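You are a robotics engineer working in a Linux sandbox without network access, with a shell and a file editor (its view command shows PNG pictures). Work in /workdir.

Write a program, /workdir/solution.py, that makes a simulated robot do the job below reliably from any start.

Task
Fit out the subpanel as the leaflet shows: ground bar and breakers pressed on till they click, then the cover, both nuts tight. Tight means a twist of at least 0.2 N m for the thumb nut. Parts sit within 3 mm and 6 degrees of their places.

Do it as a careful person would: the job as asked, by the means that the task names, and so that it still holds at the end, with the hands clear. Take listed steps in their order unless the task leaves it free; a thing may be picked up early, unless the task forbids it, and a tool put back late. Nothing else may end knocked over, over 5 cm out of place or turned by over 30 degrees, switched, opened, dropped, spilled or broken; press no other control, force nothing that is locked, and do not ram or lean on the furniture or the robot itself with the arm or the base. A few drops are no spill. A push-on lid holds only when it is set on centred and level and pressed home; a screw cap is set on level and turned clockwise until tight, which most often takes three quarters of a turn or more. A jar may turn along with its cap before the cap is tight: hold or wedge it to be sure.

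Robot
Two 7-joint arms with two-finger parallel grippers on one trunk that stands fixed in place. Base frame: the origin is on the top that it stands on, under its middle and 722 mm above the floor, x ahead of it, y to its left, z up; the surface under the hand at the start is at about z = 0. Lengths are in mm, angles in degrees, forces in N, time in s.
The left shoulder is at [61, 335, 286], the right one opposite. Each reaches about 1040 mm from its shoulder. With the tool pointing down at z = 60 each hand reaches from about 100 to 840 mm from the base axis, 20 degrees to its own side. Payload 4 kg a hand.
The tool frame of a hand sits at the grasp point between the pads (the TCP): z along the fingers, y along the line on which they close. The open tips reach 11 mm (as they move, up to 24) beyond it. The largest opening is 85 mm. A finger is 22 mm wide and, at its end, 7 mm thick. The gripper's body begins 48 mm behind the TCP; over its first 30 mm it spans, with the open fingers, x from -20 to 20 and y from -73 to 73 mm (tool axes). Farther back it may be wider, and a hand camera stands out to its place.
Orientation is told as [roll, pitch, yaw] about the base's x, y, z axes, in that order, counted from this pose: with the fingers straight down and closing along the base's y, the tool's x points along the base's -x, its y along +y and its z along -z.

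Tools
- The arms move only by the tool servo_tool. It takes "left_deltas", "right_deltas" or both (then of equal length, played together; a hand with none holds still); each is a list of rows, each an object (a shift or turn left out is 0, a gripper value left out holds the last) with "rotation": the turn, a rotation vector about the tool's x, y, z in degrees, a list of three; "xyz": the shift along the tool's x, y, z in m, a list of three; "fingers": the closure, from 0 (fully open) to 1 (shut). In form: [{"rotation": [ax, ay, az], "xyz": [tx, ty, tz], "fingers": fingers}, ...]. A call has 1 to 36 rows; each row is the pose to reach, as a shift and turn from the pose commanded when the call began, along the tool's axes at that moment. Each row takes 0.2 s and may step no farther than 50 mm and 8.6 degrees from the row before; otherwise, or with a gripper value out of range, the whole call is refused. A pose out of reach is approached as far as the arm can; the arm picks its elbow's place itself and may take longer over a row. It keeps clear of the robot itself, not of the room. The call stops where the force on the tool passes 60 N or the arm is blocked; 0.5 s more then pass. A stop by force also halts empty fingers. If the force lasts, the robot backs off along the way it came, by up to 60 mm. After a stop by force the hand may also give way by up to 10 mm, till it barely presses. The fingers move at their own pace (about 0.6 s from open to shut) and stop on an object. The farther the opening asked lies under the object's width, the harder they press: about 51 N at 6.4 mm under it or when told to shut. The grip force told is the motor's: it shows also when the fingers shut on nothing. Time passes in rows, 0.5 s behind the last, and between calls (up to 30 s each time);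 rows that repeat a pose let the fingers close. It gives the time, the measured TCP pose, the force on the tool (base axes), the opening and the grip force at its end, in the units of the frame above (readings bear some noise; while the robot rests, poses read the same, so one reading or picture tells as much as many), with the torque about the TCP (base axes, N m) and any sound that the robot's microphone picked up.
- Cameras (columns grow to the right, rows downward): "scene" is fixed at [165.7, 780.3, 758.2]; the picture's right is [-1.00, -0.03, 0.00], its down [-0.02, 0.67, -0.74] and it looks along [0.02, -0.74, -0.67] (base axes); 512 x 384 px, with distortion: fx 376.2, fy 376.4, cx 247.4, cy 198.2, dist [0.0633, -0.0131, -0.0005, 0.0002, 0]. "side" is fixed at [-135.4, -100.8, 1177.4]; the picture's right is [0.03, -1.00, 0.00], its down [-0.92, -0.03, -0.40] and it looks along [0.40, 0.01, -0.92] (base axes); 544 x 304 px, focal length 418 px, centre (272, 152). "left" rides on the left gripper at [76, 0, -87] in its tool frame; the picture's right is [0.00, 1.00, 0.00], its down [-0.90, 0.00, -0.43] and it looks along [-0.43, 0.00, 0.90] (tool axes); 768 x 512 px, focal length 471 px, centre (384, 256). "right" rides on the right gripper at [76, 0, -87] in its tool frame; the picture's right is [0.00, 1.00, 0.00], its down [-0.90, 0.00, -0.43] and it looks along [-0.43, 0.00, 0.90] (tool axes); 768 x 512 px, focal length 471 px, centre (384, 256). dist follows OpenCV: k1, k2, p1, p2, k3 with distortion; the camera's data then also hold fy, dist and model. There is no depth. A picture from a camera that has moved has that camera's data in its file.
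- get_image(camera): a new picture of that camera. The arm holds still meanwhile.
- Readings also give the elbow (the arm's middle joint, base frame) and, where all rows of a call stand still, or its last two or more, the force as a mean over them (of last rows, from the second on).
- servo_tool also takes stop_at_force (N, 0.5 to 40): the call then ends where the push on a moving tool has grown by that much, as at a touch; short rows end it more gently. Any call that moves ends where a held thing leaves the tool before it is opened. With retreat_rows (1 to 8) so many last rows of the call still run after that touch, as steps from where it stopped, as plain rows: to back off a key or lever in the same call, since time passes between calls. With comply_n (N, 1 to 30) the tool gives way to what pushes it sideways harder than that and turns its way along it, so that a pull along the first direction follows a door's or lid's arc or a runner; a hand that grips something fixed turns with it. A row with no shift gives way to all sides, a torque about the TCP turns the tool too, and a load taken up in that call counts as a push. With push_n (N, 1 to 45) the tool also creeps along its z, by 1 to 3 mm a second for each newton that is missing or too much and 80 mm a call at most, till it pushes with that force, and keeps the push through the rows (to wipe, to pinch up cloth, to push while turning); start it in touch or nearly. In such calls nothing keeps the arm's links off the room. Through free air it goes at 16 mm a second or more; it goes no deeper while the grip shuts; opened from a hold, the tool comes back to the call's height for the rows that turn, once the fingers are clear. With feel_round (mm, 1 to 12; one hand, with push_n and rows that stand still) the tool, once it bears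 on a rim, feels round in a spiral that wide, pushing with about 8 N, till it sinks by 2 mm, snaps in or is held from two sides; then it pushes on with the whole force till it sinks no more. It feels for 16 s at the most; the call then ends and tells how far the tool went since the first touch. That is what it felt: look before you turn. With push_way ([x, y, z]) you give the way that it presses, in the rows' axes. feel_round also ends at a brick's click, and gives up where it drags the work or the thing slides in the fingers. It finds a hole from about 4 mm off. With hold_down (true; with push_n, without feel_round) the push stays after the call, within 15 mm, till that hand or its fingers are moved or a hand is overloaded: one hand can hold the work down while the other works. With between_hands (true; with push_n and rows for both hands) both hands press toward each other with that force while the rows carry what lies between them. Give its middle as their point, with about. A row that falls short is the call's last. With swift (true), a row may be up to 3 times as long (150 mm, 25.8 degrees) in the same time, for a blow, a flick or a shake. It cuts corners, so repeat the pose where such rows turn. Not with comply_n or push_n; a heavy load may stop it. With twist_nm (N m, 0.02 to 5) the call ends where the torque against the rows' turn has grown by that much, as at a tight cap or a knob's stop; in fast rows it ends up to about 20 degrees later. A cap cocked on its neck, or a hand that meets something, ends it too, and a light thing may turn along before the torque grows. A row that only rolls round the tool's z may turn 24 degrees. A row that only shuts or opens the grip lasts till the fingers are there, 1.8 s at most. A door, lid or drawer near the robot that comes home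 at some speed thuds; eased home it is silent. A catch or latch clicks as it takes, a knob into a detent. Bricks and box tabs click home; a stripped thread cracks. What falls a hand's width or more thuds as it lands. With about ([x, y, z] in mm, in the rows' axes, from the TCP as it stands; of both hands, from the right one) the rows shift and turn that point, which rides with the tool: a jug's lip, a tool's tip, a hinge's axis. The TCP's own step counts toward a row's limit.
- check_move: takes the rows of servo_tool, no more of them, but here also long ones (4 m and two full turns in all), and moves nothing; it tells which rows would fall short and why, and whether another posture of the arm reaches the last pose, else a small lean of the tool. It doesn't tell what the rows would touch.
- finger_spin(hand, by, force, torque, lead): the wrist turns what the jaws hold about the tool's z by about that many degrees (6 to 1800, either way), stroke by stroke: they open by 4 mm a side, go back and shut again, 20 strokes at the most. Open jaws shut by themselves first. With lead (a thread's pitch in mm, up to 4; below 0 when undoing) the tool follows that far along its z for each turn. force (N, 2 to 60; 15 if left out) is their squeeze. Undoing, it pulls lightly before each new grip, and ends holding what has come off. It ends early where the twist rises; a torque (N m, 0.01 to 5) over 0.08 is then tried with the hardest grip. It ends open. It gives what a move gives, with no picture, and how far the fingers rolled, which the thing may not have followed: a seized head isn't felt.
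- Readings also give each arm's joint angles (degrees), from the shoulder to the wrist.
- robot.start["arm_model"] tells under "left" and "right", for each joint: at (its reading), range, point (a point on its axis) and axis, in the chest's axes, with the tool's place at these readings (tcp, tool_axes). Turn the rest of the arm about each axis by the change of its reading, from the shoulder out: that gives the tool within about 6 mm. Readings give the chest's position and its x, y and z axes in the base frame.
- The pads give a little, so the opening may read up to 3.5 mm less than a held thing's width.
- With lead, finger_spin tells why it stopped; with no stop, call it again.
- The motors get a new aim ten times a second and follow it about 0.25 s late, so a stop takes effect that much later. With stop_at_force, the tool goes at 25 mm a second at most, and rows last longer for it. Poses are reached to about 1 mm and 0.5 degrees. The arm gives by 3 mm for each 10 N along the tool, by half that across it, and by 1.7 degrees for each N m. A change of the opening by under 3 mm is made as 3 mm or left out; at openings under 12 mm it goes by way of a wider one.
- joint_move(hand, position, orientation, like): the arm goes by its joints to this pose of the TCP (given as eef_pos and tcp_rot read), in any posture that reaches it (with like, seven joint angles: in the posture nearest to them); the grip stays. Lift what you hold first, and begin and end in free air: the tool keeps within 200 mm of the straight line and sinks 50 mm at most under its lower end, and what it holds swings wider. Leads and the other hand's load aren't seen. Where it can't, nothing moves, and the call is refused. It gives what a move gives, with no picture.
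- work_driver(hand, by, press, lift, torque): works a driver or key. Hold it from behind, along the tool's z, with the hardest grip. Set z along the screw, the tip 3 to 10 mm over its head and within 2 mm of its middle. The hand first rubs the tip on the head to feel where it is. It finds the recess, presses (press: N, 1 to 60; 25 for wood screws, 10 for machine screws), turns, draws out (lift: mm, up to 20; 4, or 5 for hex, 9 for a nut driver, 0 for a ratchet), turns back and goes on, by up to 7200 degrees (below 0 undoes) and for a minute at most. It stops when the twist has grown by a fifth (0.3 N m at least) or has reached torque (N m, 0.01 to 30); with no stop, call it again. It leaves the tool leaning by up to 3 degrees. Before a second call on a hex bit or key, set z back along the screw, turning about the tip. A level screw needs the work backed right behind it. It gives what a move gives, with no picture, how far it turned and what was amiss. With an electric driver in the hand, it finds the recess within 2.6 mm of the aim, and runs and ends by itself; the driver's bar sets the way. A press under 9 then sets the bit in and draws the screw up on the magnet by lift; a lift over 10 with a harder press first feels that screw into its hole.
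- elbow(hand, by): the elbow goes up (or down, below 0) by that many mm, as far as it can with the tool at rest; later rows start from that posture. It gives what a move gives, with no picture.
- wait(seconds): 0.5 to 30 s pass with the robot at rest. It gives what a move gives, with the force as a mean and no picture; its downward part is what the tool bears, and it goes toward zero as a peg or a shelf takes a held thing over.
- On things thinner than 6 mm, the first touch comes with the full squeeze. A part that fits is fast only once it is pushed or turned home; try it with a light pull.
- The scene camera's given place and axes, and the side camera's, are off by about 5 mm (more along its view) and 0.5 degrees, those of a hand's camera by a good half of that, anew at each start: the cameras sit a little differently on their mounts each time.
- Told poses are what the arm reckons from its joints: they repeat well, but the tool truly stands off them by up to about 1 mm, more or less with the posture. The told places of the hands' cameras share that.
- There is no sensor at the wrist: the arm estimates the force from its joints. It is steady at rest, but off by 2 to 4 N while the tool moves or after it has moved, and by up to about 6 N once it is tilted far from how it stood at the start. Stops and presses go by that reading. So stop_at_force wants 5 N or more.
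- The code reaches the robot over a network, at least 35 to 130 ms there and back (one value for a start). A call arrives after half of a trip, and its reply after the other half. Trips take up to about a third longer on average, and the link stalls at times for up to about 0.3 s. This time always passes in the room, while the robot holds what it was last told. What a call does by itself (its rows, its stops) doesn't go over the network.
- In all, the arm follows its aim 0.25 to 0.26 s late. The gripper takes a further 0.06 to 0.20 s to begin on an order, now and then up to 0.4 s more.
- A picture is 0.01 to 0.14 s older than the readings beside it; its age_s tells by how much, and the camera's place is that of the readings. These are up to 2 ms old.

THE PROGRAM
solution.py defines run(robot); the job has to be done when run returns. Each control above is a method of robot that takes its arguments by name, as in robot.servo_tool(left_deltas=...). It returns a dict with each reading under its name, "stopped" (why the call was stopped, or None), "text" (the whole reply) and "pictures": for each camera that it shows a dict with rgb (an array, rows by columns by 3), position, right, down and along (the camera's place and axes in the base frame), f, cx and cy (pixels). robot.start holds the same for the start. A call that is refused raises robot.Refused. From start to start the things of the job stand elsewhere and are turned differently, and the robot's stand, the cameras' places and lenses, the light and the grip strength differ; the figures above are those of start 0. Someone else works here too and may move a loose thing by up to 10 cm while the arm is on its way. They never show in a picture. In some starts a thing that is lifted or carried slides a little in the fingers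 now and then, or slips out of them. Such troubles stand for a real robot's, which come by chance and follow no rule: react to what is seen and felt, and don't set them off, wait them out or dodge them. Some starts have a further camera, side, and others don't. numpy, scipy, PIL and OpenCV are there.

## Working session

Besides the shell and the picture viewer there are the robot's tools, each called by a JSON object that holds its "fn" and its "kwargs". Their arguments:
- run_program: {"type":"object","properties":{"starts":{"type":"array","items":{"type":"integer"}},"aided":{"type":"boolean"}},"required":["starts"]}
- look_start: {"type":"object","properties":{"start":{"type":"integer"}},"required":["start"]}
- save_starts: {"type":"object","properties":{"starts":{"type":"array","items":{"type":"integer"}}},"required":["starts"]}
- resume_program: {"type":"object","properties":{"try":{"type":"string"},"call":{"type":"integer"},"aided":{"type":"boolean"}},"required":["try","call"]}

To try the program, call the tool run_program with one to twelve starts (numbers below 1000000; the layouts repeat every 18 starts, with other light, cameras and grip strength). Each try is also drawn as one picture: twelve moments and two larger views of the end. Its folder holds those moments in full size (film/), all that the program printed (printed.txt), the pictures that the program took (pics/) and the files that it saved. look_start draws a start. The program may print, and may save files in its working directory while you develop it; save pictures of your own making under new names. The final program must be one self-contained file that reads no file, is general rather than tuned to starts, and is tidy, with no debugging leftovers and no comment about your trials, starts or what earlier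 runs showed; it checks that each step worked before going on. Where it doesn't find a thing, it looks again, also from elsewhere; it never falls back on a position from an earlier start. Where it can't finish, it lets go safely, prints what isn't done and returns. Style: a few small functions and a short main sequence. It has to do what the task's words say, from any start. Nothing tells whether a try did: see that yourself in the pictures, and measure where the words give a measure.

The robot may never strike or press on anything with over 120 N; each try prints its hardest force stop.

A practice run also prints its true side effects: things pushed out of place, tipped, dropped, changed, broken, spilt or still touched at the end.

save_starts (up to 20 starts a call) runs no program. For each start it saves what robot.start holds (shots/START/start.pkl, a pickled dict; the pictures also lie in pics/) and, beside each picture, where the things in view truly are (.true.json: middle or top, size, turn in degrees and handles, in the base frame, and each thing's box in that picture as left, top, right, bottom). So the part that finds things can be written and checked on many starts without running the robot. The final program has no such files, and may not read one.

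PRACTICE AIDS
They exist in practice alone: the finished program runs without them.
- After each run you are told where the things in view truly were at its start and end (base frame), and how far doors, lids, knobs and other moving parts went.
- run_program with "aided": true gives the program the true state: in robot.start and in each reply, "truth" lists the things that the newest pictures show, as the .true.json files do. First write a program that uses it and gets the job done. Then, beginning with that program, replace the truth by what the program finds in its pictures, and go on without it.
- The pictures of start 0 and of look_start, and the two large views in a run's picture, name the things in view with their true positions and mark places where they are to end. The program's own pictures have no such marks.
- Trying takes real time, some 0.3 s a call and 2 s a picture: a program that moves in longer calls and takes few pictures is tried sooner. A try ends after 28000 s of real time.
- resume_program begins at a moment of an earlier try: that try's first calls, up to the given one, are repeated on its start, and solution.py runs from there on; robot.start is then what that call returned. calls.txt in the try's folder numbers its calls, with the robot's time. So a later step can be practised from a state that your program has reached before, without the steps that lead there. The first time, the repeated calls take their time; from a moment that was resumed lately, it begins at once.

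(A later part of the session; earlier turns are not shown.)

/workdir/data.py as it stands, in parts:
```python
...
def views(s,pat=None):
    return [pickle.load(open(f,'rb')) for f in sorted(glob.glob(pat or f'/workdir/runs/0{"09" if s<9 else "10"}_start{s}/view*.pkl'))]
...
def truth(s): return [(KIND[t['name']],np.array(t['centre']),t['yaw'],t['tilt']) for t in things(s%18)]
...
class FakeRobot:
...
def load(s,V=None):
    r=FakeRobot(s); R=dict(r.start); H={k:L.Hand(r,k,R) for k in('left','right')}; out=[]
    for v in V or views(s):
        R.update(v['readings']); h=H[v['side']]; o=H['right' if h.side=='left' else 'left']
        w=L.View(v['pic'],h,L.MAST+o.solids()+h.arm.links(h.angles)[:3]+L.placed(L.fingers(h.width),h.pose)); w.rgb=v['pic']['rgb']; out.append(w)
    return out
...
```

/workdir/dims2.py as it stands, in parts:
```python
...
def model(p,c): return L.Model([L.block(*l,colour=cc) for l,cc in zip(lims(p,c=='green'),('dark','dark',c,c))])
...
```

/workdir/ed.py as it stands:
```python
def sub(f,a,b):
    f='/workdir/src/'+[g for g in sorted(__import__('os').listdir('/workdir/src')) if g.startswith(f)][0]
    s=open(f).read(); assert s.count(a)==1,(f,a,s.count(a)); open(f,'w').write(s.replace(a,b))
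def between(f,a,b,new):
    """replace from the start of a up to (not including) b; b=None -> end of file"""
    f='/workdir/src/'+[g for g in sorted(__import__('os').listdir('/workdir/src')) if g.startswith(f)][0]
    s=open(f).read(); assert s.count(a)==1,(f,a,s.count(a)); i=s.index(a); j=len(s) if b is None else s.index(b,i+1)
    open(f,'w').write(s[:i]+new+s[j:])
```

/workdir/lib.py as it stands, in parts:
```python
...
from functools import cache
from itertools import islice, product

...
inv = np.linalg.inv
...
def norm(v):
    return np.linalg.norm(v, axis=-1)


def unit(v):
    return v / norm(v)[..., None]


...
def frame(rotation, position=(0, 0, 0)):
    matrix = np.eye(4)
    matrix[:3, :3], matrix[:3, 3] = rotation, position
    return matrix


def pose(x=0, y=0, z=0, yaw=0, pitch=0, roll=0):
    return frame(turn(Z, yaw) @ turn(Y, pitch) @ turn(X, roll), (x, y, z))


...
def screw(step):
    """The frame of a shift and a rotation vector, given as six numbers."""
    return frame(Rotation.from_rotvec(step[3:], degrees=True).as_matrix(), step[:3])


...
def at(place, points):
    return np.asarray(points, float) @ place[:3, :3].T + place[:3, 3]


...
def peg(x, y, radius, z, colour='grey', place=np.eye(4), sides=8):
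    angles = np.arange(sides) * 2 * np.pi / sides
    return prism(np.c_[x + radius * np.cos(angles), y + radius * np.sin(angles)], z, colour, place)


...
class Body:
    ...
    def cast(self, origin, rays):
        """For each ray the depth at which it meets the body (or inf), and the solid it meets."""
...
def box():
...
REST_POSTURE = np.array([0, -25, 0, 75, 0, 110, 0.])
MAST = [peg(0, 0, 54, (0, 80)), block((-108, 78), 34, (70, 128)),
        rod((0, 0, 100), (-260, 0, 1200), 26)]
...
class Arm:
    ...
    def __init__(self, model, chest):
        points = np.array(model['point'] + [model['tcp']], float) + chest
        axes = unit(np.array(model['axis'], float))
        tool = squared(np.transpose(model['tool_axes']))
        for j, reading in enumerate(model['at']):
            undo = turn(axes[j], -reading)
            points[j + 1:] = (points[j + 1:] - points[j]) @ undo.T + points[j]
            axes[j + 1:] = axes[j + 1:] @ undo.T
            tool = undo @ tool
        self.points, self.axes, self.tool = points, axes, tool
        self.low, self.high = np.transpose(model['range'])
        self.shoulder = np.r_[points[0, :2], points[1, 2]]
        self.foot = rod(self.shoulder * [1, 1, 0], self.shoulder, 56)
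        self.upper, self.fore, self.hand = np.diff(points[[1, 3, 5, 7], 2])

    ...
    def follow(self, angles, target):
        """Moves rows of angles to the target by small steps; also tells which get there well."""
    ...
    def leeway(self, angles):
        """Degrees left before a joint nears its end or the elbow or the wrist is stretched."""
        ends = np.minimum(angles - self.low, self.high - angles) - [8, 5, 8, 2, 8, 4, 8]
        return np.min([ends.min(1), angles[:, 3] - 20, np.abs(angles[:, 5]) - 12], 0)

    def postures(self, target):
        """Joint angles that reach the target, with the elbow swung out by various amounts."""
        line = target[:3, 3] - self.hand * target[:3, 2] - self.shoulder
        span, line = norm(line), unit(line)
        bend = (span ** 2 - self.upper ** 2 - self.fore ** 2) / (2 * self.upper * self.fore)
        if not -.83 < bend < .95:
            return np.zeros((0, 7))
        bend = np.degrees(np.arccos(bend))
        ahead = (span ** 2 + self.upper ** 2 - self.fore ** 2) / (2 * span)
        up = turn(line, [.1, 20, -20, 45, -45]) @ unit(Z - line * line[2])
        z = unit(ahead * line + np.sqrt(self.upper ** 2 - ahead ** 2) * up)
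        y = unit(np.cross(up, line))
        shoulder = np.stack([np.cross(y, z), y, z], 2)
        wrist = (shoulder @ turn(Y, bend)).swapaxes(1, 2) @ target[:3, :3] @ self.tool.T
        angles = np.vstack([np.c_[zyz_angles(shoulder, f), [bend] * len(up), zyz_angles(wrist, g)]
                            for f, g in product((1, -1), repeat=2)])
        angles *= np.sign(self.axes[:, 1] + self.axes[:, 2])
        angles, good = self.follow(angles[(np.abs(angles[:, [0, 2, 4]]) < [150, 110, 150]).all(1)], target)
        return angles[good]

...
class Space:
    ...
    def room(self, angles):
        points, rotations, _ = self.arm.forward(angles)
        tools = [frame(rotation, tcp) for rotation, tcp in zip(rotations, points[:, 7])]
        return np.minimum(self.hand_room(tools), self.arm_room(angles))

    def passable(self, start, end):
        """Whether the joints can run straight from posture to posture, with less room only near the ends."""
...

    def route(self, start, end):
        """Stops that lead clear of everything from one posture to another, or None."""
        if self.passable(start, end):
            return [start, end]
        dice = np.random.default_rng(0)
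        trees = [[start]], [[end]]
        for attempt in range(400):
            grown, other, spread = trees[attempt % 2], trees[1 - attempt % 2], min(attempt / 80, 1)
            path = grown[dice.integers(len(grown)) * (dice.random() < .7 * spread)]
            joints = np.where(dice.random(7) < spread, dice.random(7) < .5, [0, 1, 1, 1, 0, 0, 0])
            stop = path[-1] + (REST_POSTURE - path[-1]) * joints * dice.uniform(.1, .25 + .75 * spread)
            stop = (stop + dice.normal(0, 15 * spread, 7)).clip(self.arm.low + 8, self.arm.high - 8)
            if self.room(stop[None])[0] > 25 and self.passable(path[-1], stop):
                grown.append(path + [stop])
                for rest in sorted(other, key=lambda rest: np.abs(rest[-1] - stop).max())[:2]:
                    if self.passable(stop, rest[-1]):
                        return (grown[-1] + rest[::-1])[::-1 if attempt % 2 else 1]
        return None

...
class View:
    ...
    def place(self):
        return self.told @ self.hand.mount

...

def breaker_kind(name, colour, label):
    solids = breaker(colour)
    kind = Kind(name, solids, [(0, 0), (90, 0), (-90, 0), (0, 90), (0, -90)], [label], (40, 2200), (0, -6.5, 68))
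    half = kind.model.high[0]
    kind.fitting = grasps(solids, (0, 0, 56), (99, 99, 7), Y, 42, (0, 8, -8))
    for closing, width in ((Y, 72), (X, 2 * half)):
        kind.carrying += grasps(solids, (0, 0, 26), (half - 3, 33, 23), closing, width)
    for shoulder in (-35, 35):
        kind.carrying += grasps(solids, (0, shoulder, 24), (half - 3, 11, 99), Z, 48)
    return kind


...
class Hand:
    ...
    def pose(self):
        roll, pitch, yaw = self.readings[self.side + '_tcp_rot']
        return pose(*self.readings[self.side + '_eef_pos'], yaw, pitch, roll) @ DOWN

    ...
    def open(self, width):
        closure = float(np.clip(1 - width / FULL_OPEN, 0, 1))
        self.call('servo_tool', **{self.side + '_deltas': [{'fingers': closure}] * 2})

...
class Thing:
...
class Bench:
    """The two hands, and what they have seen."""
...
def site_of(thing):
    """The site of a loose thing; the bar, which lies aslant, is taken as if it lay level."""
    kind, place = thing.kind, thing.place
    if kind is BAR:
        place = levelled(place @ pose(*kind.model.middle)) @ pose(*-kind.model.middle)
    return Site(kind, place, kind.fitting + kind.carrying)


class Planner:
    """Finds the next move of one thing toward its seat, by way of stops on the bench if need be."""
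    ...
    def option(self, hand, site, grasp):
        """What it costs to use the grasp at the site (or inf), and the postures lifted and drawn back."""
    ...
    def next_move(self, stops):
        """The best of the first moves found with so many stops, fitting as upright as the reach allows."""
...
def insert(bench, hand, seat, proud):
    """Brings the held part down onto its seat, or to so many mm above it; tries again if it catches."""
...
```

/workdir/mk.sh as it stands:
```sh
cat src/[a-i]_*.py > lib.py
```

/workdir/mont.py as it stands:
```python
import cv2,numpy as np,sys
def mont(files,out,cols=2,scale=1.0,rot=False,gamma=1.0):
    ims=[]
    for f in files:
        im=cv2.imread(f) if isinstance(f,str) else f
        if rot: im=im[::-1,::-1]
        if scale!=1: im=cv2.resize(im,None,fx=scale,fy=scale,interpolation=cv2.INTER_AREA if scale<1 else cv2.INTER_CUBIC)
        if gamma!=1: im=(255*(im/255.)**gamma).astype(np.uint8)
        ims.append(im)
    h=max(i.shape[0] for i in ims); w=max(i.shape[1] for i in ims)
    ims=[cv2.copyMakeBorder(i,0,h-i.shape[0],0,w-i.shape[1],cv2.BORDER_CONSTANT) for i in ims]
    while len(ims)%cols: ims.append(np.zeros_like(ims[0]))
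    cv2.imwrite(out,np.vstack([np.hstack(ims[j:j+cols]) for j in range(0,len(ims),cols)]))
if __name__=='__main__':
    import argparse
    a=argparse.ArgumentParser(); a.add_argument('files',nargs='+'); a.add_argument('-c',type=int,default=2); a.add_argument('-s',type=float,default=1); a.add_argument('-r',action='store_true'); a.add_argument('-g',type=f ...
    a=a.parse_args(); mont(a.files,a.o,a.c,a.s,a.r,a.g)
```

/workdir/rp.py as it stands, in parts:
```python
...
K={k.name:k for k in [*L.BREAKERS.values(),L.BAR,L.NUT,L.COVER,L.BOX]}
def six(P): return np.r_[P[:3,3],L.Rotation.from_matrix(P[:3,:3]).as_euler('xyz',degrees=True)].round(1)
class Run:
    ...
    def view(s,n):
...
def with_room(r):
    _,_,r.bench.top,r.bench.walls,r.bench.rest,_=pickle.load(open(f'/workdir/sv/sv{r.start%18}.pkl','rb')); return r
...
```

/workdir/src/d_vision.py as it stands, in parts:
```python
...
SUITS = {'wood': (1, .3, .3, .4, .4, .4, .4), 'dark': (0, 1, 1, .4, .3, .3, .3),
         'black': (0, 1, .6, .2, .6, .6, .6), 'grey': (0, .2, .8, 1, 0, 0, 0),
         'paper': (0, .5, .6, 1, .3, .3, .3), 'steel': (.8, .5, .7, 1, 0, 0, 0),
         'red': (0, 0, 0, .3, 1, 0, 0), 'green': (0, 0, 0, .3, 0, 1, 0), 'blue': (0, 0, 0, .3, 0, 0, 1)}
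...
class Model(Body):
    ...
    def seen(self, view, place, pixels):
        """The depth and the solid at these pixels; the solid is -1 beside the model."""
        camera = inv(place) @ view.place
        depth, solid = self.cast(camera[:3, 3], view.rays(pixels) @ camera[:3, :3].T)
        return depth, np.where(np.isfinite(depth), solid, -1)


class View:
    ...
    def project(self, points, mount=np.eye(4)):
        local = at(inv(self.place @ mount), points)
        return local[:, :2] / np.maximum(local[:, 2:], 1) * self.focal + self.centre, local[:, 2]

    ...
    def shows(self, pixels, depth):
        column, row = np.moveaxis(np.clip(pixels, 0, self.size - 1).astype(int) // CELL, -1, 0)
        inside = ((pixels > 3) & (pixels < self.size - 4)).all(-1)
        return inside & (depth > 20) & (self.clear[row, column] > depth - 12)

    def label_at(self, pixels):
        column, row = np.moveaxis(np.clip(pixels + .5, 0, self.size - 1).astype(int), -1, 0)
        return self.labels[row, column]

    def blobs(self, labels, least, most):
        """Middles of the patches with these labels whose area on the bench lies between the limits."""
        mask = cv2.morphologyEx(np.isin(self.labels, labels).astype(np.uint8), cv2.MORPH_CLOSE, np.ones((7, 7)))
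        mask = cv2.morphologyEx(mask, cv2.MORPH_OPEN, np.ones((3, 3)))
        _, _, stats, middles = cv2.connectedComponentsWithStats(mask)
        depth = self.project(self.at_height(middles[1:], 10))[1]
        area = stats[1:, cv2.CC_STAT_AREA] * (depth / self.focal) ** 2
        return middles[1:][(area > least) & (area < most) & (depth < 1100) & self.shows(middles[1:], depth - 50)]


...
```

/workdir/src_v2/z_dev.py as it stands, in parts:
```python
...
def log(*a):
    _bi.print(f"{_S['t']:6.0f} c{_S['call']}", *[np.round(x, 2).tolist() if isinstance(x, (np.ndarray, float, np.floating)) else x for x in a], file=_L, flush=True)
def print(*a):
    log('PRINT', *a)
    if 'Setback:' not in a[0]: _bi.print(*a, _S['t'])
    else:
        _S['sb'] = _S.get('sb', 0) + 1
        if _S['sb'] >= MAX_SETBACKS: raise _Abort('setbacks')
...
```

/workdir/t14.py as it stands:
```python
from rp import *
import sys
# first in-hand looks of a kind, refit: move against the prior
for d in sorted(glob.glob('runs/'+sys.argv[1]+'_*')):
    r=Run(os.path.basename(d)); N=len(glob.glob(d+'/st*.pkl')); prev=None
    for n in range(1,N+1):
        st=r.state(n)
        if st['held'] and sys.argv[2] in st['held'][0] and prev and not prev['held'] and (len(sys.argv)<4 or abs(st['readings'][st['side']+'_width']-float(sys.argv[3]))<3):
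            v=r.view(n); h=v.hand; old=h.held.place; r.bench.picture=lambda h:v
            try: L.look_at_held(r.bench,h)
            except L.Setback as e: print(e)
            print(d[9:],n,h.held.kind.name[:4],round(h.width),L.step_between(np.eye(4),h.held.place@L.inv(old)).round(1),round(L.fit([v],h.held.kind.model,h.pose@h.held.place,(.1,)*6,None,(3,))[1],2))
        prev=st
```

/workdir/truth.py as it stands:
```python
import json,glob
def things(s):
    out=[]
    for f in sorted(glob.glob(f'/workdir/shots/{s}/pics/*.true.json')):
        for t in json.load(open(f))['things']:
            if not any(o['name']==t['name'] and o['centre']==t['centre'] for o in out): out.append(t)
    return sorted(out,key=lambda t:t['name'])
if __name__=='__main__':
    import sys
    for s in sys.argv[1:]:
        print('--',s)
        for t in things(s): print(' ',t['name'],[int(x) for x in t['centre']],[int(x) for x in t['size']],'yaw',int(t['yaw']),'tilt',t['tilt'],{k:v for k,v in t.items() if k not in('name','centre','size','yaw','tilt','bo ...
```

View /workdir/v/m.png

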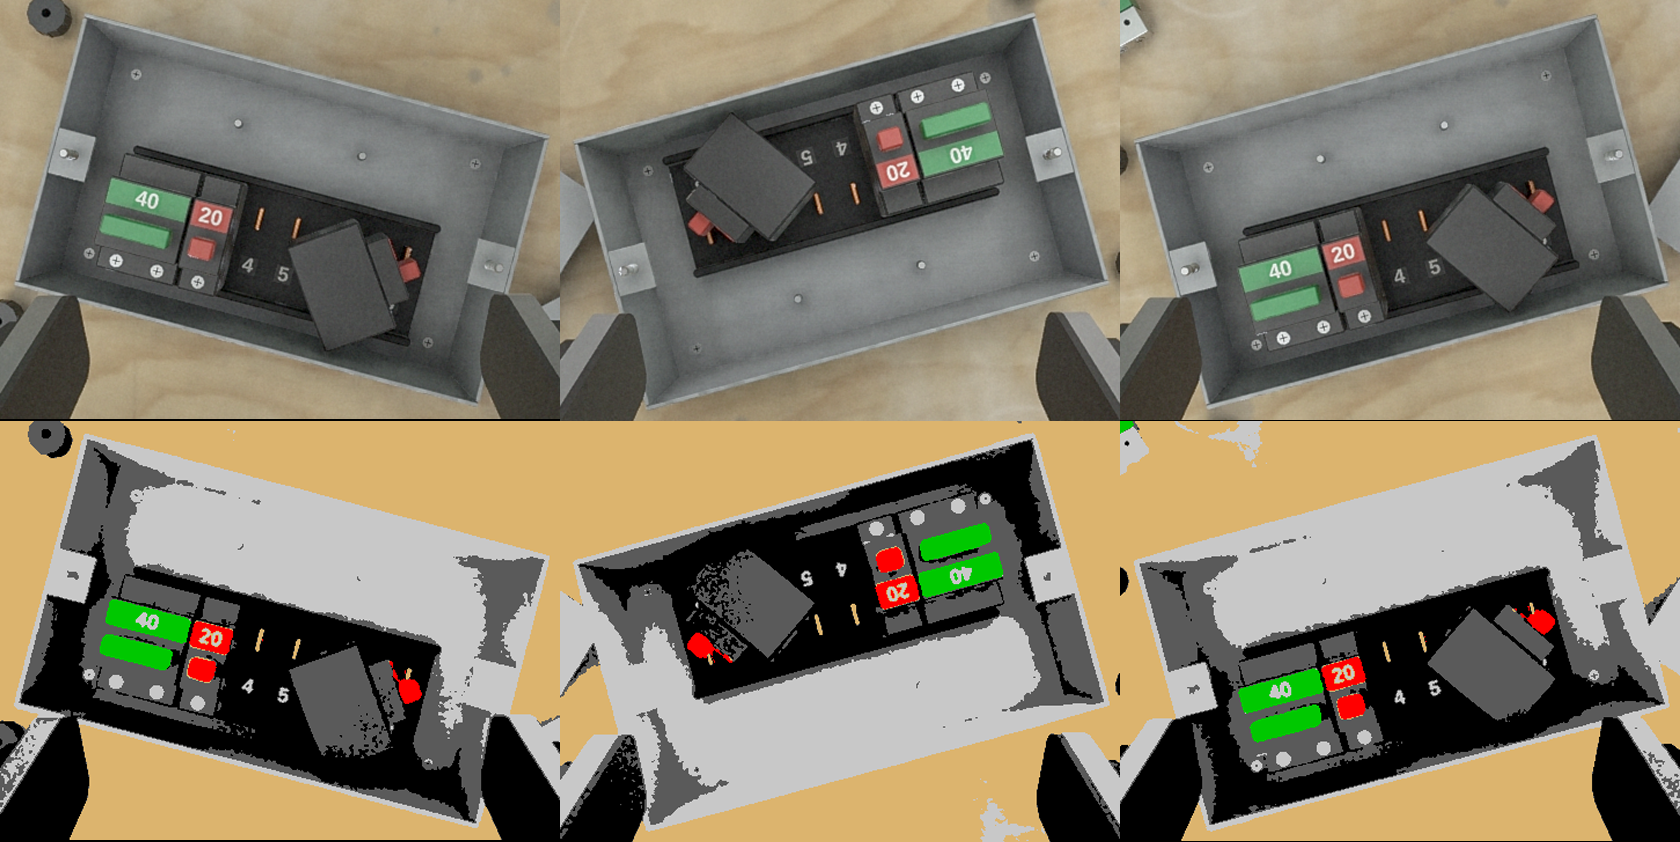

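```bash
cd /workdir
cat > t18.py <<'E'
from rp import *
r=with_room(Run('013_start50')); N=len(glob.glob(r.dir+'/st*.pkl')); v=r.view(N); b=r.bench
t=[t for t in b.loose if t.kind is L.COVER][0]; print(six(t.place),t.score,six(b.box)); print([(n,six(P)) for n,P in pickle.load(open('sv/sv14.pkl','rb'))[5] if n=='cover'])
print([r[0].reshape(-1,3)[:,:2].round().tolist()[:4] for r in b.walls][:1], b.top.round().tolist())
P=L.Planner(b,t,[b.box@L.pose(z=66)]); s=L.site_of(t)
print('stops',len(P.stops[0]),{tuple(x.place[:2,3].round()) for x in P.stops[0]})
for h in b.hands:
    print(h.side,'pick',[(g.width,g.lean,round(P.option(h,s,g)[0])) for g in s.grasps if P.option(h,s,g)[0]<np.inf])
    print(h.side,'seat',[(g.width,g.lean,round(P.option(h,P.seats[0],g)[0])) for g in P.seats[0].grasps if P.option(h,P.seats[0],g)[0]<np.inf])
for k in range(3): m=P.next_move(k); print(k,m and (m[0],m[1].side,m[2].lean,six(m[4].place)))
E
python3 t18.py; head -c 1500 runs/013_start50/log.txt >/dev/null; grep "seen\|CALIB" runs/013_start50/log.txt | cut -c1-220 | head -12
```

```text
   153 c72 CALIB left [630.0, -50.6, 0.3, 0.1, 0.0, 0.0] mount [3.66, -1.88, -1.05, -0.08, 0.06, -0.23] 0.94 4
   190 c88 CALIB right [629.7, -50.0, 0.2, 0.1, 0.1, -0.0] mount [1.36, 0.27, -4.54, 0.19, 0.26, -0.05] 0.98 4
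   190 c88   seen NEW 20 A 0.85 [126. -67.  12.]; NEW 20 A 0.68 [ 289. -278.   12.]; NEW 15 A 0.70 [237. 187.  12.]; NEW 15 A 0.70 [280.  60.  12.]; NEW 15 A 0.69 [433. -28.  12.];
   190 c88   seen 20 A 0.52 d1.2;
   190 c88   seen
   190 c88   seen 15 A 0.69 d2.3; NEW grou 0.75 [428.  83.   8.]; NEW 20 A 0.61 [684. 103.  12.]; NEW thum 0.86 [ 357. -147.    9.]; NEW thum 0.86 [ 445. -190.    9.];
   190 c88   seen 20 A 0.84 d0.6; 20 A 0.65 d0.7; 15 A 0.85 d0.6; 15 A 0.81 d0.8; grou 0.89 d1.2; thum 0.86 d0.5; thum 0.86 d0.8; NEW 40 A 0.65 [ 422. -279.   25.];
   190 c88   seen 20 A 0.64 d1.9; 15 A 0.65 d2.2; 15 A 0.60 d0.7; grou 0.73 d7.3;
   190 c88   seen
   190 c88   seen
   190 c88   seen 15 A 0.67 d2.0; grou 0.90 d7.9; 20 A 0.86 d0.9;
   190 c88   seen 15 A 0.78 d0.9; 15 A 0.77 d1.5; 15 A 0.81 d1.2; grou 0.87 d1.1; thum 0.86 d1.3; thum 0.86 d1.1;Traceback (most recent call last):
  File "/workdir/t18.py", line 3, in <module>
    t=[t for t in b.loose if t.kind is L.COVER][0]; print(six(t.place),t.score,six(b.box)); print([(n,six(P)) for n,P in pickle.load(open('sv/sv14.pkl','rb'))[5] if n=='cover'])
      ~~~~~~~~~~~~~~~~~~~~~~~~~~~~~~~~~~~~~~~~~^^^
IndexError: list index out of range
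```

```bash
cd /workdir; ls runs/013_start50/pics | head -5; python3 mont.py runs/013_start50/pics/000_scene.png runs/013_start50/pics/000_side.png -c 2 -s 1.4 || python3 mont.py runs/013_start50/pics/000_scene.png -c 1 -s 1.6
```

```text
000_left.json
000_left.png
000_right.json
000_right.png
000_scene.json
```

View /workdir/v/m.png

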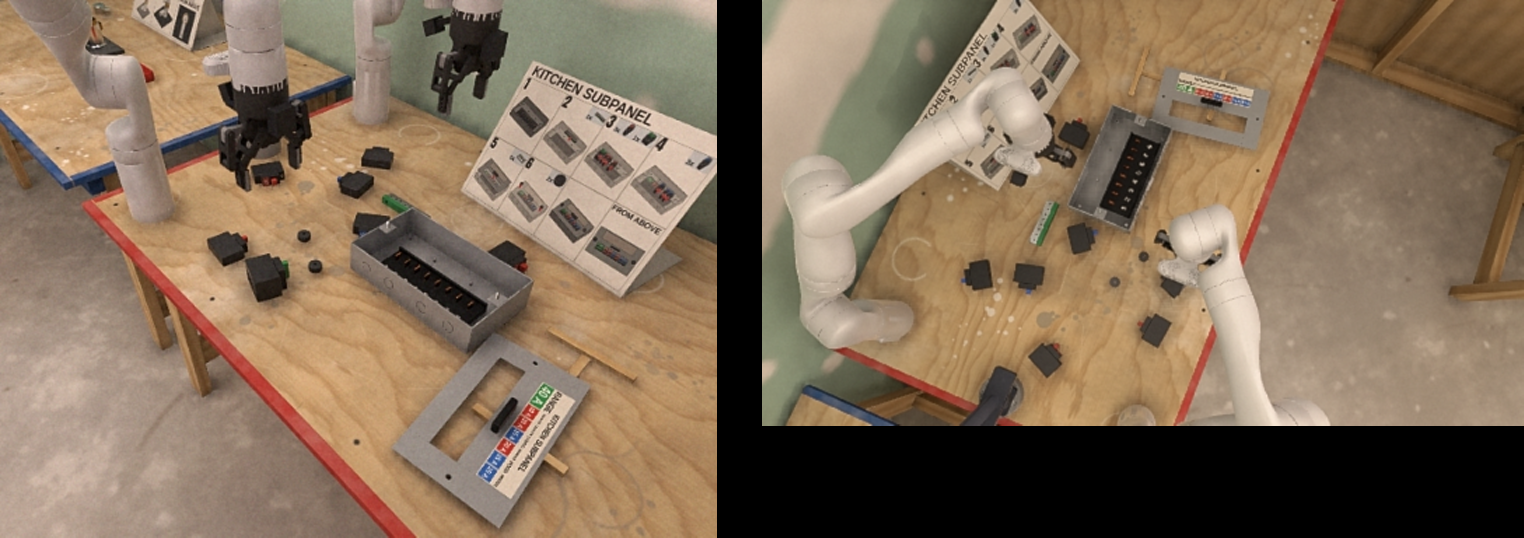

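```bash
cd /workdir; cat > t18.py <<'E'
from rp import *
from data import FakeRobot
import sys,time
for s in map(int,sys.argv[1:]):
  for full in (0,1):
    b=L.Bench(FakeRobot(s),[k for k,_,_ in L.STEPS]); b.box,b.leaflet,b.top,b.walls,b.rest,loose=pickle.load(open(f'sv/sv{s}.pkl','rb'))
    b.fixed=[L.Thing(L.BOX,b.box)]; b.loose=[L.Thing(K[n],P) for n,P in loose if full or n in('cover','thumb nut')]
    t=[t for t in b.loose if t.kind is L.COVER][0]
    P=L.Planner(b,t,[b.box@L.pose(z=66)]); st=L.site_of(t)
    print(s,six(t.place),'stops',len(P.stops[0]),{tuple(x.place[:2,3].round().tolist()) for x in P.stops[0]})
    if not full:
      for h in b.hands:
        print(h.side,'pick',[(g.width,g.lean,round(P.option(h,st,g)[0])) for g in st.grasps if P.option(h,st,g)[0]<np.inf])
        print(h.side,'seat',[(g.width,g.lean,round(P.option(h,P.seats[0],g)[0])) for g in P.seats[0].grasps if P.option(h,P.seats[0],g)[0]<np.inf])
    for k in range(3):
        m=P.next_move(k); print(k,m and (m[0],m[1].side,m[2].width,m[2].lean,six(m[4].place)))
        if m: break
E
python3 t18.py 14 8 17
```

```text
Traceback (most recent call last):
  File "/workdir/t18.py", line 8, in <module>
    t=[t for t in b.loose if t.kind is L.COVER][0]
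      ~~~~~~~~~~~~~~~~~~~~~~~~~~~~~~~~~~~~~~~~~^^^
IndexError: list index out of range
```

```bash
cd /workdir; grep "cove\|PRINT" runs/013_start50/log.txt | cut -c1-200 | head -5; python3 - <<'E'
import pickle,sys
sys.path.insert(0,'.')
from rp import *
for s in range(18):
    l=pickle.load(open(f'sv/sv{s}.pkl','rb'))[5]; print(s,len(l),[six(P).tolist() for n,P in l if n=='cover'])
E
cat t7.py | head -40
```

```text
   190 c88   seen grou 0.64 d0.4; 20 A 0.71 d0.8; NEW cove 0.74 [ 882. -201.   25.];
   190 c88   seen cove 0.78 d1.1; 20 A 0.74 d0.4;
   190 c88 PRINT Setback: no cover can be reached.
   190 c88 PRINT Setback: no cover can be reached.
   190 c88 PRINT Setback: no cover can be reached.
0 10 [[306.9, -482.7, 14.5, -0.3, 0.0, 26.4]]
1 11 [[220.6, -578.2, 10.5, 2.1, -1.7, 138.1]]
2 11 [[325.1, -478.5, 7.2, -1.7, 2.2, -74.5]]
3 11 [[318.3, -599.8, 11.0, 3.5, -1.7, 111.1]]
4 11 [[360.7, -372.1, 15.7, -0.4, 2.1, 2.8]]
5 11 [[311.8, -500.3, 11.0, 0.4, -2.1, -176.3]]
6 11 [[320.3, -242.4, 10.8, -2.9, 0.8, -77.7]]
7 9 []
8 11 [[881.2, -66.8, 17.5, -2.2, 1.2, 3.2]]
9 11 [[294.5, -408.3, 14.1, -7.6, -0.5, -159.0]]
10 11 [[487.6, -492.0, 7.5, -3.3, 2.7, -94.8]]
11 11 [[270.9, -646.6, 6.9, 0.2, 3.8, -54.2]]
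12 10 [[280.2, -511.8, 5.1, 3.3, 2.3, -28.1]]
13 11 [[319.7, -399.1, 13.0, -0.1, 0.0, 37.8]]
14 10 []
15 11 [[246.9, -27.6, 14.1, 0.1, -0.2, -172.5]]
16 11 [[342.7, -419.2, 9.0, -0.1, 3.7, -37.9]]
17 11 [[929.5, -161.2, 7.4, -0.4, -2.0, -56.9]]
# planner test on surveyed layouts
import os; os.environ['OMP_NUM_THREADS']=os.environ['OPENBLAS_NUM_THREADS']='1'
from data import *
from lib import *
import lib,time,sys
def steps():
    S=[(BAR,[pose(0,50,2.5),pose(0,50,2.5,180)])]
    S+=[(BREAKERS[c],[pose(np.mean(slot_span(s)),-26,16)]) for s,c in SLOT_COLOURS.items()]
    return S+[(COVER,[pose(z=66)])]+[(NUT,[pose(x*STUD_X,0,68)]) for x in(-1,1)]
def surveyed(s):
    f=f'/tmp/sv{s}.pkl'; b=Bench(FakeRobot(s),[k for k,_ in steps()]); K={k.name:k for k in b.wanted}
    if not os.path.exists(f):
        V=load(s); t=time.time(); it=iter(V)
        b.view_of=lambda *a: next(it,None)
        for h in b.hands: h.reach=lambda *a:0
        b.survey(); print(s,'survey',round(time.time()-t),'missing',[k.name for k in b.missing()],len(b.loose))
        T=truth(s); nm={**{v.name:k for k,v in BREAKERS.items()},'ground bar':'bar','thumb nut':'nut','cover':'cover'}
        print('   ',*[f"{nm[t.kind.name]} {t.score:.2f} {min(norm((t.middle-u[1])*[1,1,t.kind is not COVER]) for u in T if u[0]==nm[t.kind.name]):.0f};" for t in b.loose])
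        pickle.dump((b.box,b.leaflet,b.top,b.walls,b.rest,[(t.kind.name,t.place) for t in b.loose]),open(f,'wb'))
    b.box,b.leaflet,b.top,b.walls,b.rest,L=pickle.load(open(f,'rb')); b.loose=[Thing(K[n],P) for n,P in L]; b.fixed=[Thing(BOX,b.box)]; b.floor=55
    return b
if __name__=='__main__':
  for s in map(int,sys.argv[1:]): surveyed(s); sys.stdout.flush()
```

```bash
cd /workdir; python3 - <<'E'
import pickle,sys
sys.path.insert(0,'.')
from rp import *
from data import truth
nm={'green':'40 A breaker','red':'20 A breaker','blue':'15 A breaker','bar':'ground bar','nut':'thumb nut','cover':'cover'}
for s in (0,7,12,14):
    D=list(pickle.load(open(f'sv/sv{s}.pkl','rb'))); l=D[5]
    for k,c,yaw,tilt in truth(s):
        if k in nm and not any(n==nm[k] and L.norm((L.at(P,K[n].model.middle)-c)[:2])<25 for n,P in l):
            kind=K[nm[k]]; P=L.pose(c[0],c[1],10*(k=='cover'),-82 if (s,k)==(14,'cover') else yaw)@kind.rests[2 if 'breaker' in nm[k] else 3 if k=='bar' else 0]; l.append((nm[k],P)); print(s,k,c,yaw)
            if k=='cover': D[4]=[L.peg(c[0],c[1],250,(0,30))]
    print(s,len(l)); pickle.dump(tuple(D),open(f'sv/sv{s}.pkl','wb'))
E
python3 t18.py 14 8 17
```

```text
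0 red [270.  -8.  37.] 68.0
0 11
7 cover [ 265. -302.   23.] 106.0
7 red [260. 181.  37.] -85.0
7 11
12 blue [263.  85.  37.] -96.0
12 11
14 cover [ 882. -202.   24.] -82.0
14 11
14 [ 882. -202.   10.    0.    0.  -82.] stops 18 {(300.0, 240.0), (210.0, -60.0), (270.0, 30.0), (240.0, 150.0)}
left pick []
left seat [(12, 0, 17), (12, 0, 17), (12, 15, 29), (12, 15, 29)]
right pick [(59, 30, 27), (59, 30, 103), (59, 40, 86), (59, 40, 100), (59, 50, 156), (59, 50, 190)]
right seat [(12, 0, 16), (12, 0, 14), (12, 15, 26), (12, 15, 26)]
0 None
1 (np.float64(171.5240029725034), 'right', 59, 30, array([270.,  30.,   0.,   0.,   0.,  45.]))
14 [ 882. -202.   10.    0.    0.  -82.] stops 0 set()
0 None
1 None
2 None
8 [881.2 -66.8  17.5  -2.2   1.2   3.2] stops 18 {(270.0, 270.0), (270.0, 0.0), (240.0, 150.0), (270.0, -120.0)}
left pick [(12, 50, 98)]
left seat [(12, 0, 16), (12, 0, 16), (12, 15, 26), (12, 15, 22), (12, 15, 29), (12, 15, 29)]
right pick [(12, 50, 117), (12, 40, 62)]
right seat [(12, 0, 17), (12, 0, 17), (12, 15, 31), (12, 15, 31), (12, 15, 30), (12, 15, 30)]
0 None
1 (np.float64(212.5831427893116), 'right', 12, 40, array([ 270., -120.,    0.,    0.,    0.,  180.]))
8 [881.2 -66.8  17.5  -2.2   1.2   3.2] stops 0 set()
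0 None
1 None
2 None
17 [ 929.5 -161.2    7.4   -0.4   -2.   -56.9] stops 8 {(210.0, -180.0), (270.0, 180.0), (180.0, 120.0), (180.0, 0.0)}
left pick []
left seat [(12, 0, 16), (12, 0, 16), (12, 15, 29), (12, 15, 29)]
right pick [(59, 40, 58), (59, 40, 58), (59, 50, 105)]
right seat [(12, 0, 15), (12, 0, 14), (12, 15, 26), (12, 15, 26)]
0 None
1 (np.float64(193.3169860160638), 'right', 59, 40, array([ 210., -180.,    0.,    0.,    0.,  135.]))
17 [ 929.5 -161.2    7.4   -0.4   -2.   -56.9] stops 0 set()
0 None
1 None
2 None
```

```bash
cd /workdir; cat > e.py <<'E'
from ed import *
sub('c',"np.abs(angles[:, 5]) - 12], 0)","angles[:, 5] - 12], 0)")
sub('c','''        angles, good = self.follow(angles[(np.abs(angles[:, [0, 2, 4]]) < [150, 110, 150]).all(1)], target)
''','''        usable = (np.abs(angles[:, [0, 2]]) < [150, 110]).all(1) & (angles[:, 5] > 0)
        angles, good = self.follow(angles[usable], target)
''')
between('c','    def route(self',None,'''    def route(self, start, end, detour=0):
        """Stops that lead clear of everything from one posture to another, or None."""
        if not detour and self.passable(start, end):
            return [start, end]
        dice = np.random.default_rng(detour)
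        trees = [[start]], [[end]]
        for attempt in range(400):
            grown, other, spread = trees[attempt % 2], trees[1 - attempt % 2], min(attempt / 120, 1)
            path = grown[dice.integers(len(grown)) * (dice.random() < .7 * spread)]
            joints = np.where(dice.random(7) < spread, dice.random(7) < .5, [0, 1, 1, 1, 0, 0, 0])
            share = dice.uniform(.5, 1) * min(1, .08 + 2 * spread + .2 * detour)
            stop = path[-1] + (REST_POSTURE - path[-1]) * joints * share + dice.normal(0, 15 * spread, 7)
            stop = stop.clip(np.maximum(self.arm.low + 8, LEAST_BENDS), self.arm.high - 8)
            if self.room(stop[None])[0] > 25 and self.passable(path[-1], stop):
                grown.append(path + [stop])
                for rest in sorted(other, key=lambda rest: np.abs(rest[-1] - stop).max())[:2]:
                    if self.passable(stop, rest[-1]):
                        stops = (grown[-1] + rest[::-1])[::-1 if attempt % 2 else 1]
                        return stops if detour else self.tightened(stops)
        return None

    def tightened(self, stops):
        """The same way, each stop drawn toward the middle between its neighbours as far as there is room."""
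        for i in [*range(1, len(stops) - 1)] * 2:
            for share in (1, .6, .3):
                stop = stops[i] + share * ((stops[i - 1] + stops[i + 1]) / 2 - stops[i])
                if (self.room(stop[None])[0] > 25 and self.passable(stops[i - 1], stop)
                        and self.passable(stop, stops[i + 1])):
                    stops[i] = stop
                    break
        return stops
''')
sub('c',"MAST = [","LEAST_BENDS = np.array([-180, -180, -180, 20, -180, 12, -180])      # elbow and wrist never stretch\nMAST = [")
sub('c','''        """Degrees left before a joint nears its end or the elbow or the wrist is stretched."""
        ends = np.minimum(angles - self.low, self.high - angles) - [8, 5, 8, 2, 8, 4, 8]
        return np.min([ends.min(1), angles[:, 3] - 20, angles[:, 5] - 12], 0)
''','''        """Degrees left before a joint comes to the end of its useful range."""
        return np.minimum(angles - self.low, self.high - angles).min(1)
''')
sub('c',"        self.low, self.high = np.transpose(model['range'])\n","""        low, high = np.transpose(model['range'])
        self.low, self.high = np.maximum(low + JOINT_MARGINS, LEAST_BENDS), high - JOINT_MARGINS
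""")
sub('c',"LEAST_BENDS = np","JOINT_MARGINS = np.array([8, 5, 8, 2, 8, 4, 8])\nLEAST_BENDS = np")
sub('c',"stop.clip(np.maximum(self.arm.low + 8, LEAST_BENDS), self.arm.high - 8)","stop.clip(self.arm.low, self.arm.high)")
E
python3 e.py; sh mk.sh; cat t8.py
```

```text
from t7 import *
def rest(P): i=np.abs(P[2,:3]).argmax(); return '+-'[int(P[2,i]<0)]+'xyz'[i]
for s in map(int,sys.argv[1:]):
    b=surveyed(s); t0=time.time(); out=[]; n=0
    if COVER in b.missing():
        t=[t for t in truth(s) if t[0]=='cover'][0]; b.admit(Thing(COVER,pose(*t[1][:2],12,t[2])))
    for h in b.hands: h.readings[h.side+'_joint angles']=REST_POSTURE
    for kind,seats in steps():
        seats=[b.box@P for P in seats]; line=kind.name[:4]+':'
        for _ in range(5):
            t=time.time(); Ps=[Planner(b,th,seats) for th in b.loose if th.kind is kind]; mv=None
            for k in range(4):
                M=[(m,P) for P in Ps if (m:=P.next_move(k))]
                if M: mv,P=min(M,key=lambda m:m[0][0]); break
            if not mv: line+=' NONE' if Ps else ' absent'; break
            c,h,g,site,end=mv; ln=lambda S:int(np.degrees(np.arccos(min(1,-(S.place@g.tool)[2,2])))+.5)
            line+=f' {h.side[0]}{g.width:.0f}{rest(site.place)}{ln(site)}/{ln(end)}'+(f'[{time.time()-t:.0f}s]' if time.time()-t>5 else ''); n+=1
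            if end.seat: b.loose.remove(P.thing); b.fixed.append(Thing(kind,end.place)); break
            P.thing.place=end.place
        out.append(line)
    print(s,f'{time.time()-t0:.0f}s {n} moves',' | '.join(out),flush=True)
```

```bash
cd /workdir; cat > e.py <<'E'
from ed import *
s=open('src/d_vision.py').read()
s+='''

# ---------------------------------------------------------------- seeing a thing that lies askew, before any background

EYES = Rotation.random(150, 0).apply(Z)


def grain(view, blur):
    """The strength and the doubled direction of the edges round each pixel, as a complex number."""
    light = view.tones[..., :1]
    shades = cv2.GaussianBlur(np.dstack([np.log(light), view.tones[..., 1:] / light / 4]), (0, 0), .8)
    down, right = np.gradient(shades, axis=(0, 1))
    squares = (right + 1j * down) ** 2
    field = squares.sum(2) / (np.abs(squares).sum(2) + .03 ** 2)
    return cv2.GaussianBlur(np.dstack([field.real, field.imag]), (0, 0), blur) @ [1, 1j] * np.hypot(1, blur / 1.6)


def crossings(first, second, labels, areas):
    """Points at which the rays to patches with these labels meet, from two views."""
    points = []
    for pixels in product(first.blobs(labels, *areas), second.blobs(labels, *areas)):
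        origins = np.array([first.place[:3, 3], second.place[:3, 3]])
        rays = np.array([view.place[:3, :3] @ view.rays(pixel[None])[0] for view, pixel in zip((first, second), pixels)])
        ends = origins + rays * np.linalg.lstsq(rays.T * [1, -1], origins[1] - origins[0], None)[0][:, None]
        if norm(ends[0] - ends[1]) < 8 and -10 < ends[0, 2] < 140:
            points.append(ends.mean(0))
    return points


class Likeness:
    """Scores many places of a model at once, by its edges and the colours of its faces."""

    def __init__(self, model, hull):
        self.edges, self.ways = model.points[::2], model.directions[::2]
        faces = [np.random.default_rng(0).dirichlet([.6] * len(ring), 12) @ ring
                 for rings, _ in hull for ring in (*rings, *rings.swapaxes(0, 1))]

'''
E
cat > t19.py <<'E'
from rp import *
r=Run('013_start28'); p=np.array([[361,-261,41.]])
for n in range(39,86):
    v=r.view(n); c,d=v.project(p)
    if v.shows(c,d)[0]: print(n,v.hand.side,v.place[:3,3].round(),c.round(),end=' | ')
E
python3 t19.py
```

```text
39 right [ 345. -194.  396.] [[448. 319.]] | 40 right [ 344. -194.  396.] [[475. 278.]] | 41 right [ 344. -194.  396.] [[361. 344.]] | 42 right [ 343. -194.  396.] [[297. 232.]] | 53 right [ 371. -349.  404.] [[373. 140.]] | 54 left [ 140. -119.  408.] [[ 84. 412.]] | 55 right [ 140. -348.  404.] [[693. 299.]] | 56 right [ 599. -119.  404.] [[ 77. 435.]] | 57 right [ 600. -348.  404.] [[ 74. 139.]] | 75 right [ 369. -119.  403.] [[283. 408.]] | 76 right [ 370. -349.  404.] [[432. 147.]] | 77 left [ 140. -119.  408.] [[ 48. 241.]] | 80 right [ 601. -349.  404.] [[ 75. 138.]] | 
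```

```bash
cd /workdir; cat > askew.txt <<'E'


# ---------------------------------------------------------------- seeing a thing that lies askew, on any background

EYES = Rotation.random(150, 0).apply(Z)


@cache
def aspects(model):
    """As seen from each of the EYES: edge points, their directions, face points and how labels suit these."""
    dice, found = np.random.default_rng(0), []
    for eye in model.middle + 400 * EYES:
        edges = dice.choice(np.flatnonzero(model.cast(eye, model.points - eye)[0] > .998), 90)
        rays = dice.uniform(model.low, model.high, (1500, 3)) - eye
        depth, solid = model.cast(eye, rays)
        colours = np.where(np.isfinite(depth), model.colours[solid], '')
        counts = Counter(colours)
        odds = np.array([counts[colour] ** -.5 * (colour in SUITS) for colour in colours])
        faces = dice.choice(len(rays), 60, p=odds / odds.sum())
        found.append((model.points[edges], model.directions[edges], eye + (rays * depth[:, None])[faces],
                      [SUITS[colour] for colour in colours[faces]]))
    return list(map(np.array, zip(*found)))


def grain(view, blur):
    """The strength and the doubled direction of the edges round each pixel, as a complex number."""
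    light = view.tones[..., :1]
    shades = cv2.GaussianBlur(np.dstack([np.log(light), view.tones[..., 1:] / light / 4]), (0, 0), .8)
    down, right = np.gradient(shades, axis=(0, 1))
    squares = (right + 1j * down) ** 2
    field = squares.sum(2) / (np.abs(squares).sum(2) + .03 ** 2)
    return cv2.GaussianBlur(np.dstack([field.real, field.imag]), (0, 0), blur) @ [1, 1j] * np.hypot(1, blur / 1.6)


def likeness(view, model, places, blur):
    """For each place, how well the picture has edges on the model's edges and its colours on its faces."""
    def pixels(points):
        local = points @ cameras[:, :3, :3].swapaxes(1, 2) + cameras[:, None, :3, 3]
        return local[..., :2] / local[..., 2:] * view.focal + view.centre

    cameras, field = inv(view.place) @ places, grain(view, blur)
    nearest = ((inv(cameras)[:, :3, 3] - model.middle) @ EYES.T).argmax(1)
    edges, directions, faces, suits = (part[nearest] for part in aspects(model))
    along = unit(pixels(edges + directions) - pixels(edges) + 1e-9) @ [1, 1j]
    support = -(view.sample(field, pixels(edges)) * along.conj() ** 2).real
    suited = np.take_along_axis(suits, view.sample(view.labels, pixels(faces))[..., None], 2)
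    clutter = np.abs(view.sample(field, pixels(faces)))
    return (support.clip(None, .7).mean(1) / .7 - clutter.mean(1) / 2) * suited.mean((1, 2))


def crossings(views, labels, areas):
    """Points at which the rays to patches with these labels meet, in any two views."""
    rays = [(view.place[:3, 3], view.place[:3, :3] @ ray)
            for view in views for ray in view.rays(view.blobs(labels, *areas))]
    for (first, way), (second, other) in combinations(rays, 2):
        if norm(second - first) > 50:
            lengths = np.linalg.lstsq(np.c_[way, -other], second - first, None)[0]
            ends = np.array([first + lengths[0] * way, second + lengths[1] * other])
            if norm(ends[0] - ends[1]) < 6 and -10 < ends[0, 2] < 140:
                yield ends.mean(0)
E
cat > e.py <<'E'
from ed import *
open('src/d_vision.py','a').write(open('askew.txt').read())
sub('a','from itertools import islice, product','from itertools import combinations, islice, product')
between('d','    def label_at','    def blobs','''    def sample(self, layer, pixels):
        column, row = np.moveaxis(np.clip(pixels + .5, 0, self.size - 1).astype(int), -1, 0)
        return layer[row, column]

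    def label_at(self, pixels):
        return self.sample(self.labels, pixels)

''')
sub('d',"view.sample(view.labels, pixels(faces))","view.label_at(pixels(faces))")
sub('e','''

def breaker_kind''','''
    def find_askew(self, views, point):
        """The place, any way up, that best explains a patch of this kind's colour at the point, and how well."""
        dice, centre = np.random.default_rng(0), pose(*self.model.middle)
        places = np.array([pose(*point, yaw) @ frame(rest[:3, :3]) @ pose(*np.negative(self.anchor))
                           for rest, yaw in product(self.rests, range(0, 360, 6))])
        for size in (5, 3.5, 2.5, 1.8, 1.2, .8, .5, .3):
            steps = dice.normal(0, size, (4000, 6)) * dice.random((4000, 1)) * [1.5, 1.5, 1.5, 4, 4, 4]
            pivots = pose(*self.anchor) if size > 2 else centre
            places = places[np.arange(4000) % len(places)] @ pivots @ [screw(step) for step in steps] @ inv(pivots)
            scores = np.mean([likeness(view, self.model, places, .8 + size) for view in views], 0)
            places = places[np.argsort(-scores)[:int(20 + 60 * size)]]
        return places[0], scores.max()


def breaker_kind''')
E
python3 e.py; sh mk.sh
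cat > t20.py <<'E'
from rp import *
import sys,mont,time
def overlay(v,k,P,size=330):
    c,dep=v.project(L.at(P,[k.model.middle])); s=dep[0]/471*size/(1.3*L.norm(k.model.high-k.model.low)); M=np.array([[s,0,size/2-s*c[0,0]],[0,s,size/2-s*c[0,1]]])
    im=cv2.warpAffine(v.rgb[...,::-1],M,(size,size),flags=cv2.INTER_CUBIC); im=(255*(im/255.)**.6).astype(np.uint8)
    px,d=v.project(L.at(P,k.model.points)); vis=k.model.seen(v,P,px)[0]>d-1
    for p in px[vis]: cv2.circle(im,tuple(np.round(M@np.r_[p,1]).astype(int)),1,(0,255,255),-1)
    return im
if __name__=='__main__':
  r=Run(sys.argv[1]); V=[r.view(int(n)) for n in sys.argv[3:]]; k=[k for n,k in K.items() if sys.argv[2] in n][0]; ims=[]; done=[]
  for p in L.crossings(V,k.labels,k.areas):
    if any(L.norm(p-q)<12 for q in done): continue
    done.append(p); t=time.time(); W=[v for v in V if v.shows(*v.project(p[None]))[0]]; P,sc=k.find_askew(W,p); print(p.round(),len(W),round(sc,2),six(P),L.at(P,k.model.middle).round(1),round(time.time()-t))
    ims+=[overlay(v,k,P) for v in V]
  mont.mont(ims,'v/m.png',len(V)*(2 if len(V)<3 else 1),.8)
E
python3 t20.py 013_start28 20 39 53 75
```

```text
[ 305. -181.  106.] 2 0.29 [ 293.3 -190.3   19.9    6.8    0.3  134.8] [ 296.3 -187.1   56.7] 3
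[ 391. -272.   43.] 3 0.65 [ 324.1 -253.9   40.9   93.7   82.5   83.3] [ 360.5 -260.5   40.6] 4
[ 297. -186.   81.] 3 0.45 [ 292.8 -187.3   15.7    1.1    1.7  -44.4] [ 293.1 -188.6   52.7] 4
```

View /workdir/v/m.png

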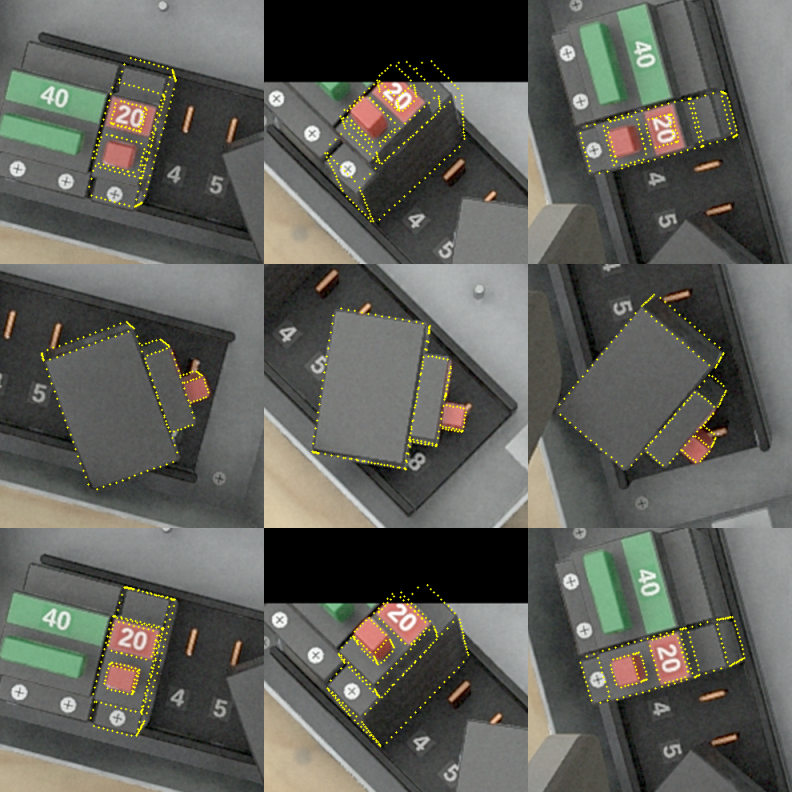

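```bash
cd /workdir; cat > t19.py <<'E'
from rp import *
import sys
r=Run(sys.argv[1]); p=np.array([eval(sys.argv[2])],float)
for n in range(int(sys.argv[3]),len(glob.glob(r.dir+'/st*'))+1):
    v=r.view(n); c,d=v.project(p)
    if v.shows(c,d)[0] and d[0]<520: print(n,v.hand.side[0],v.place[:3,3].round().astype(int).tolist(),end=' | ')
print()
E
python3 t19.py 013_start38 "(251,0,80)" 32; python3 t19.py 013_start41 "(300,-50,80)" 30;  python3 t19.py 013_start38 "(250,-130,68)" 32; python3 t19.py 013_start12 "(469,240,10)" 29
```

```text
34 l [341, 118, 209] | 37 r [252, 119, 400] | 38 r [249, 125, 400] | 40 r [374, -120, 408] | 44 l [369, 110, 408] | 
35 r [337, 12, 221] | 36 r [340, 11, 208] | 37 r [341, 14, 204] | 38 r [340, 11, 203] | 39 r [339, 15, 205] | 40 r [341, 13, 204] | 41 r [371, -117, 407] | 45 l [370, 108, 404] | 
38 r [249, 125, 400] | 39 l [138, -120, 408] | 40 r [374, -120, 408] | 41 r [145, -351, 408] | 44 l [369, 110, 408] | 
29 l [648, 241, 229] | 30 l [495, 243, 461] | 31 l [496, 243, 460] | 32 l [491, 240, 461] | 33 l [497, 240, 461] | 43 l [372, 338, 408] | 46 l [603, 343, 409] | 54 l [372, 111, 409] | 55 l [545, 242, 240] | 56 l [544, 242, 240] | 58 r [212, 309, 176] | 59 r [246, 312, 178] | 67 r [250, 267, 170] | 68 r [251, 267, 170] | 69 r [312, 282, 170] | 70 r [328, 255, 170] | 78 l [536, 362, 151] | 79 l [501, 327, 264] | 80 l [503, 329, 265] | 
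```

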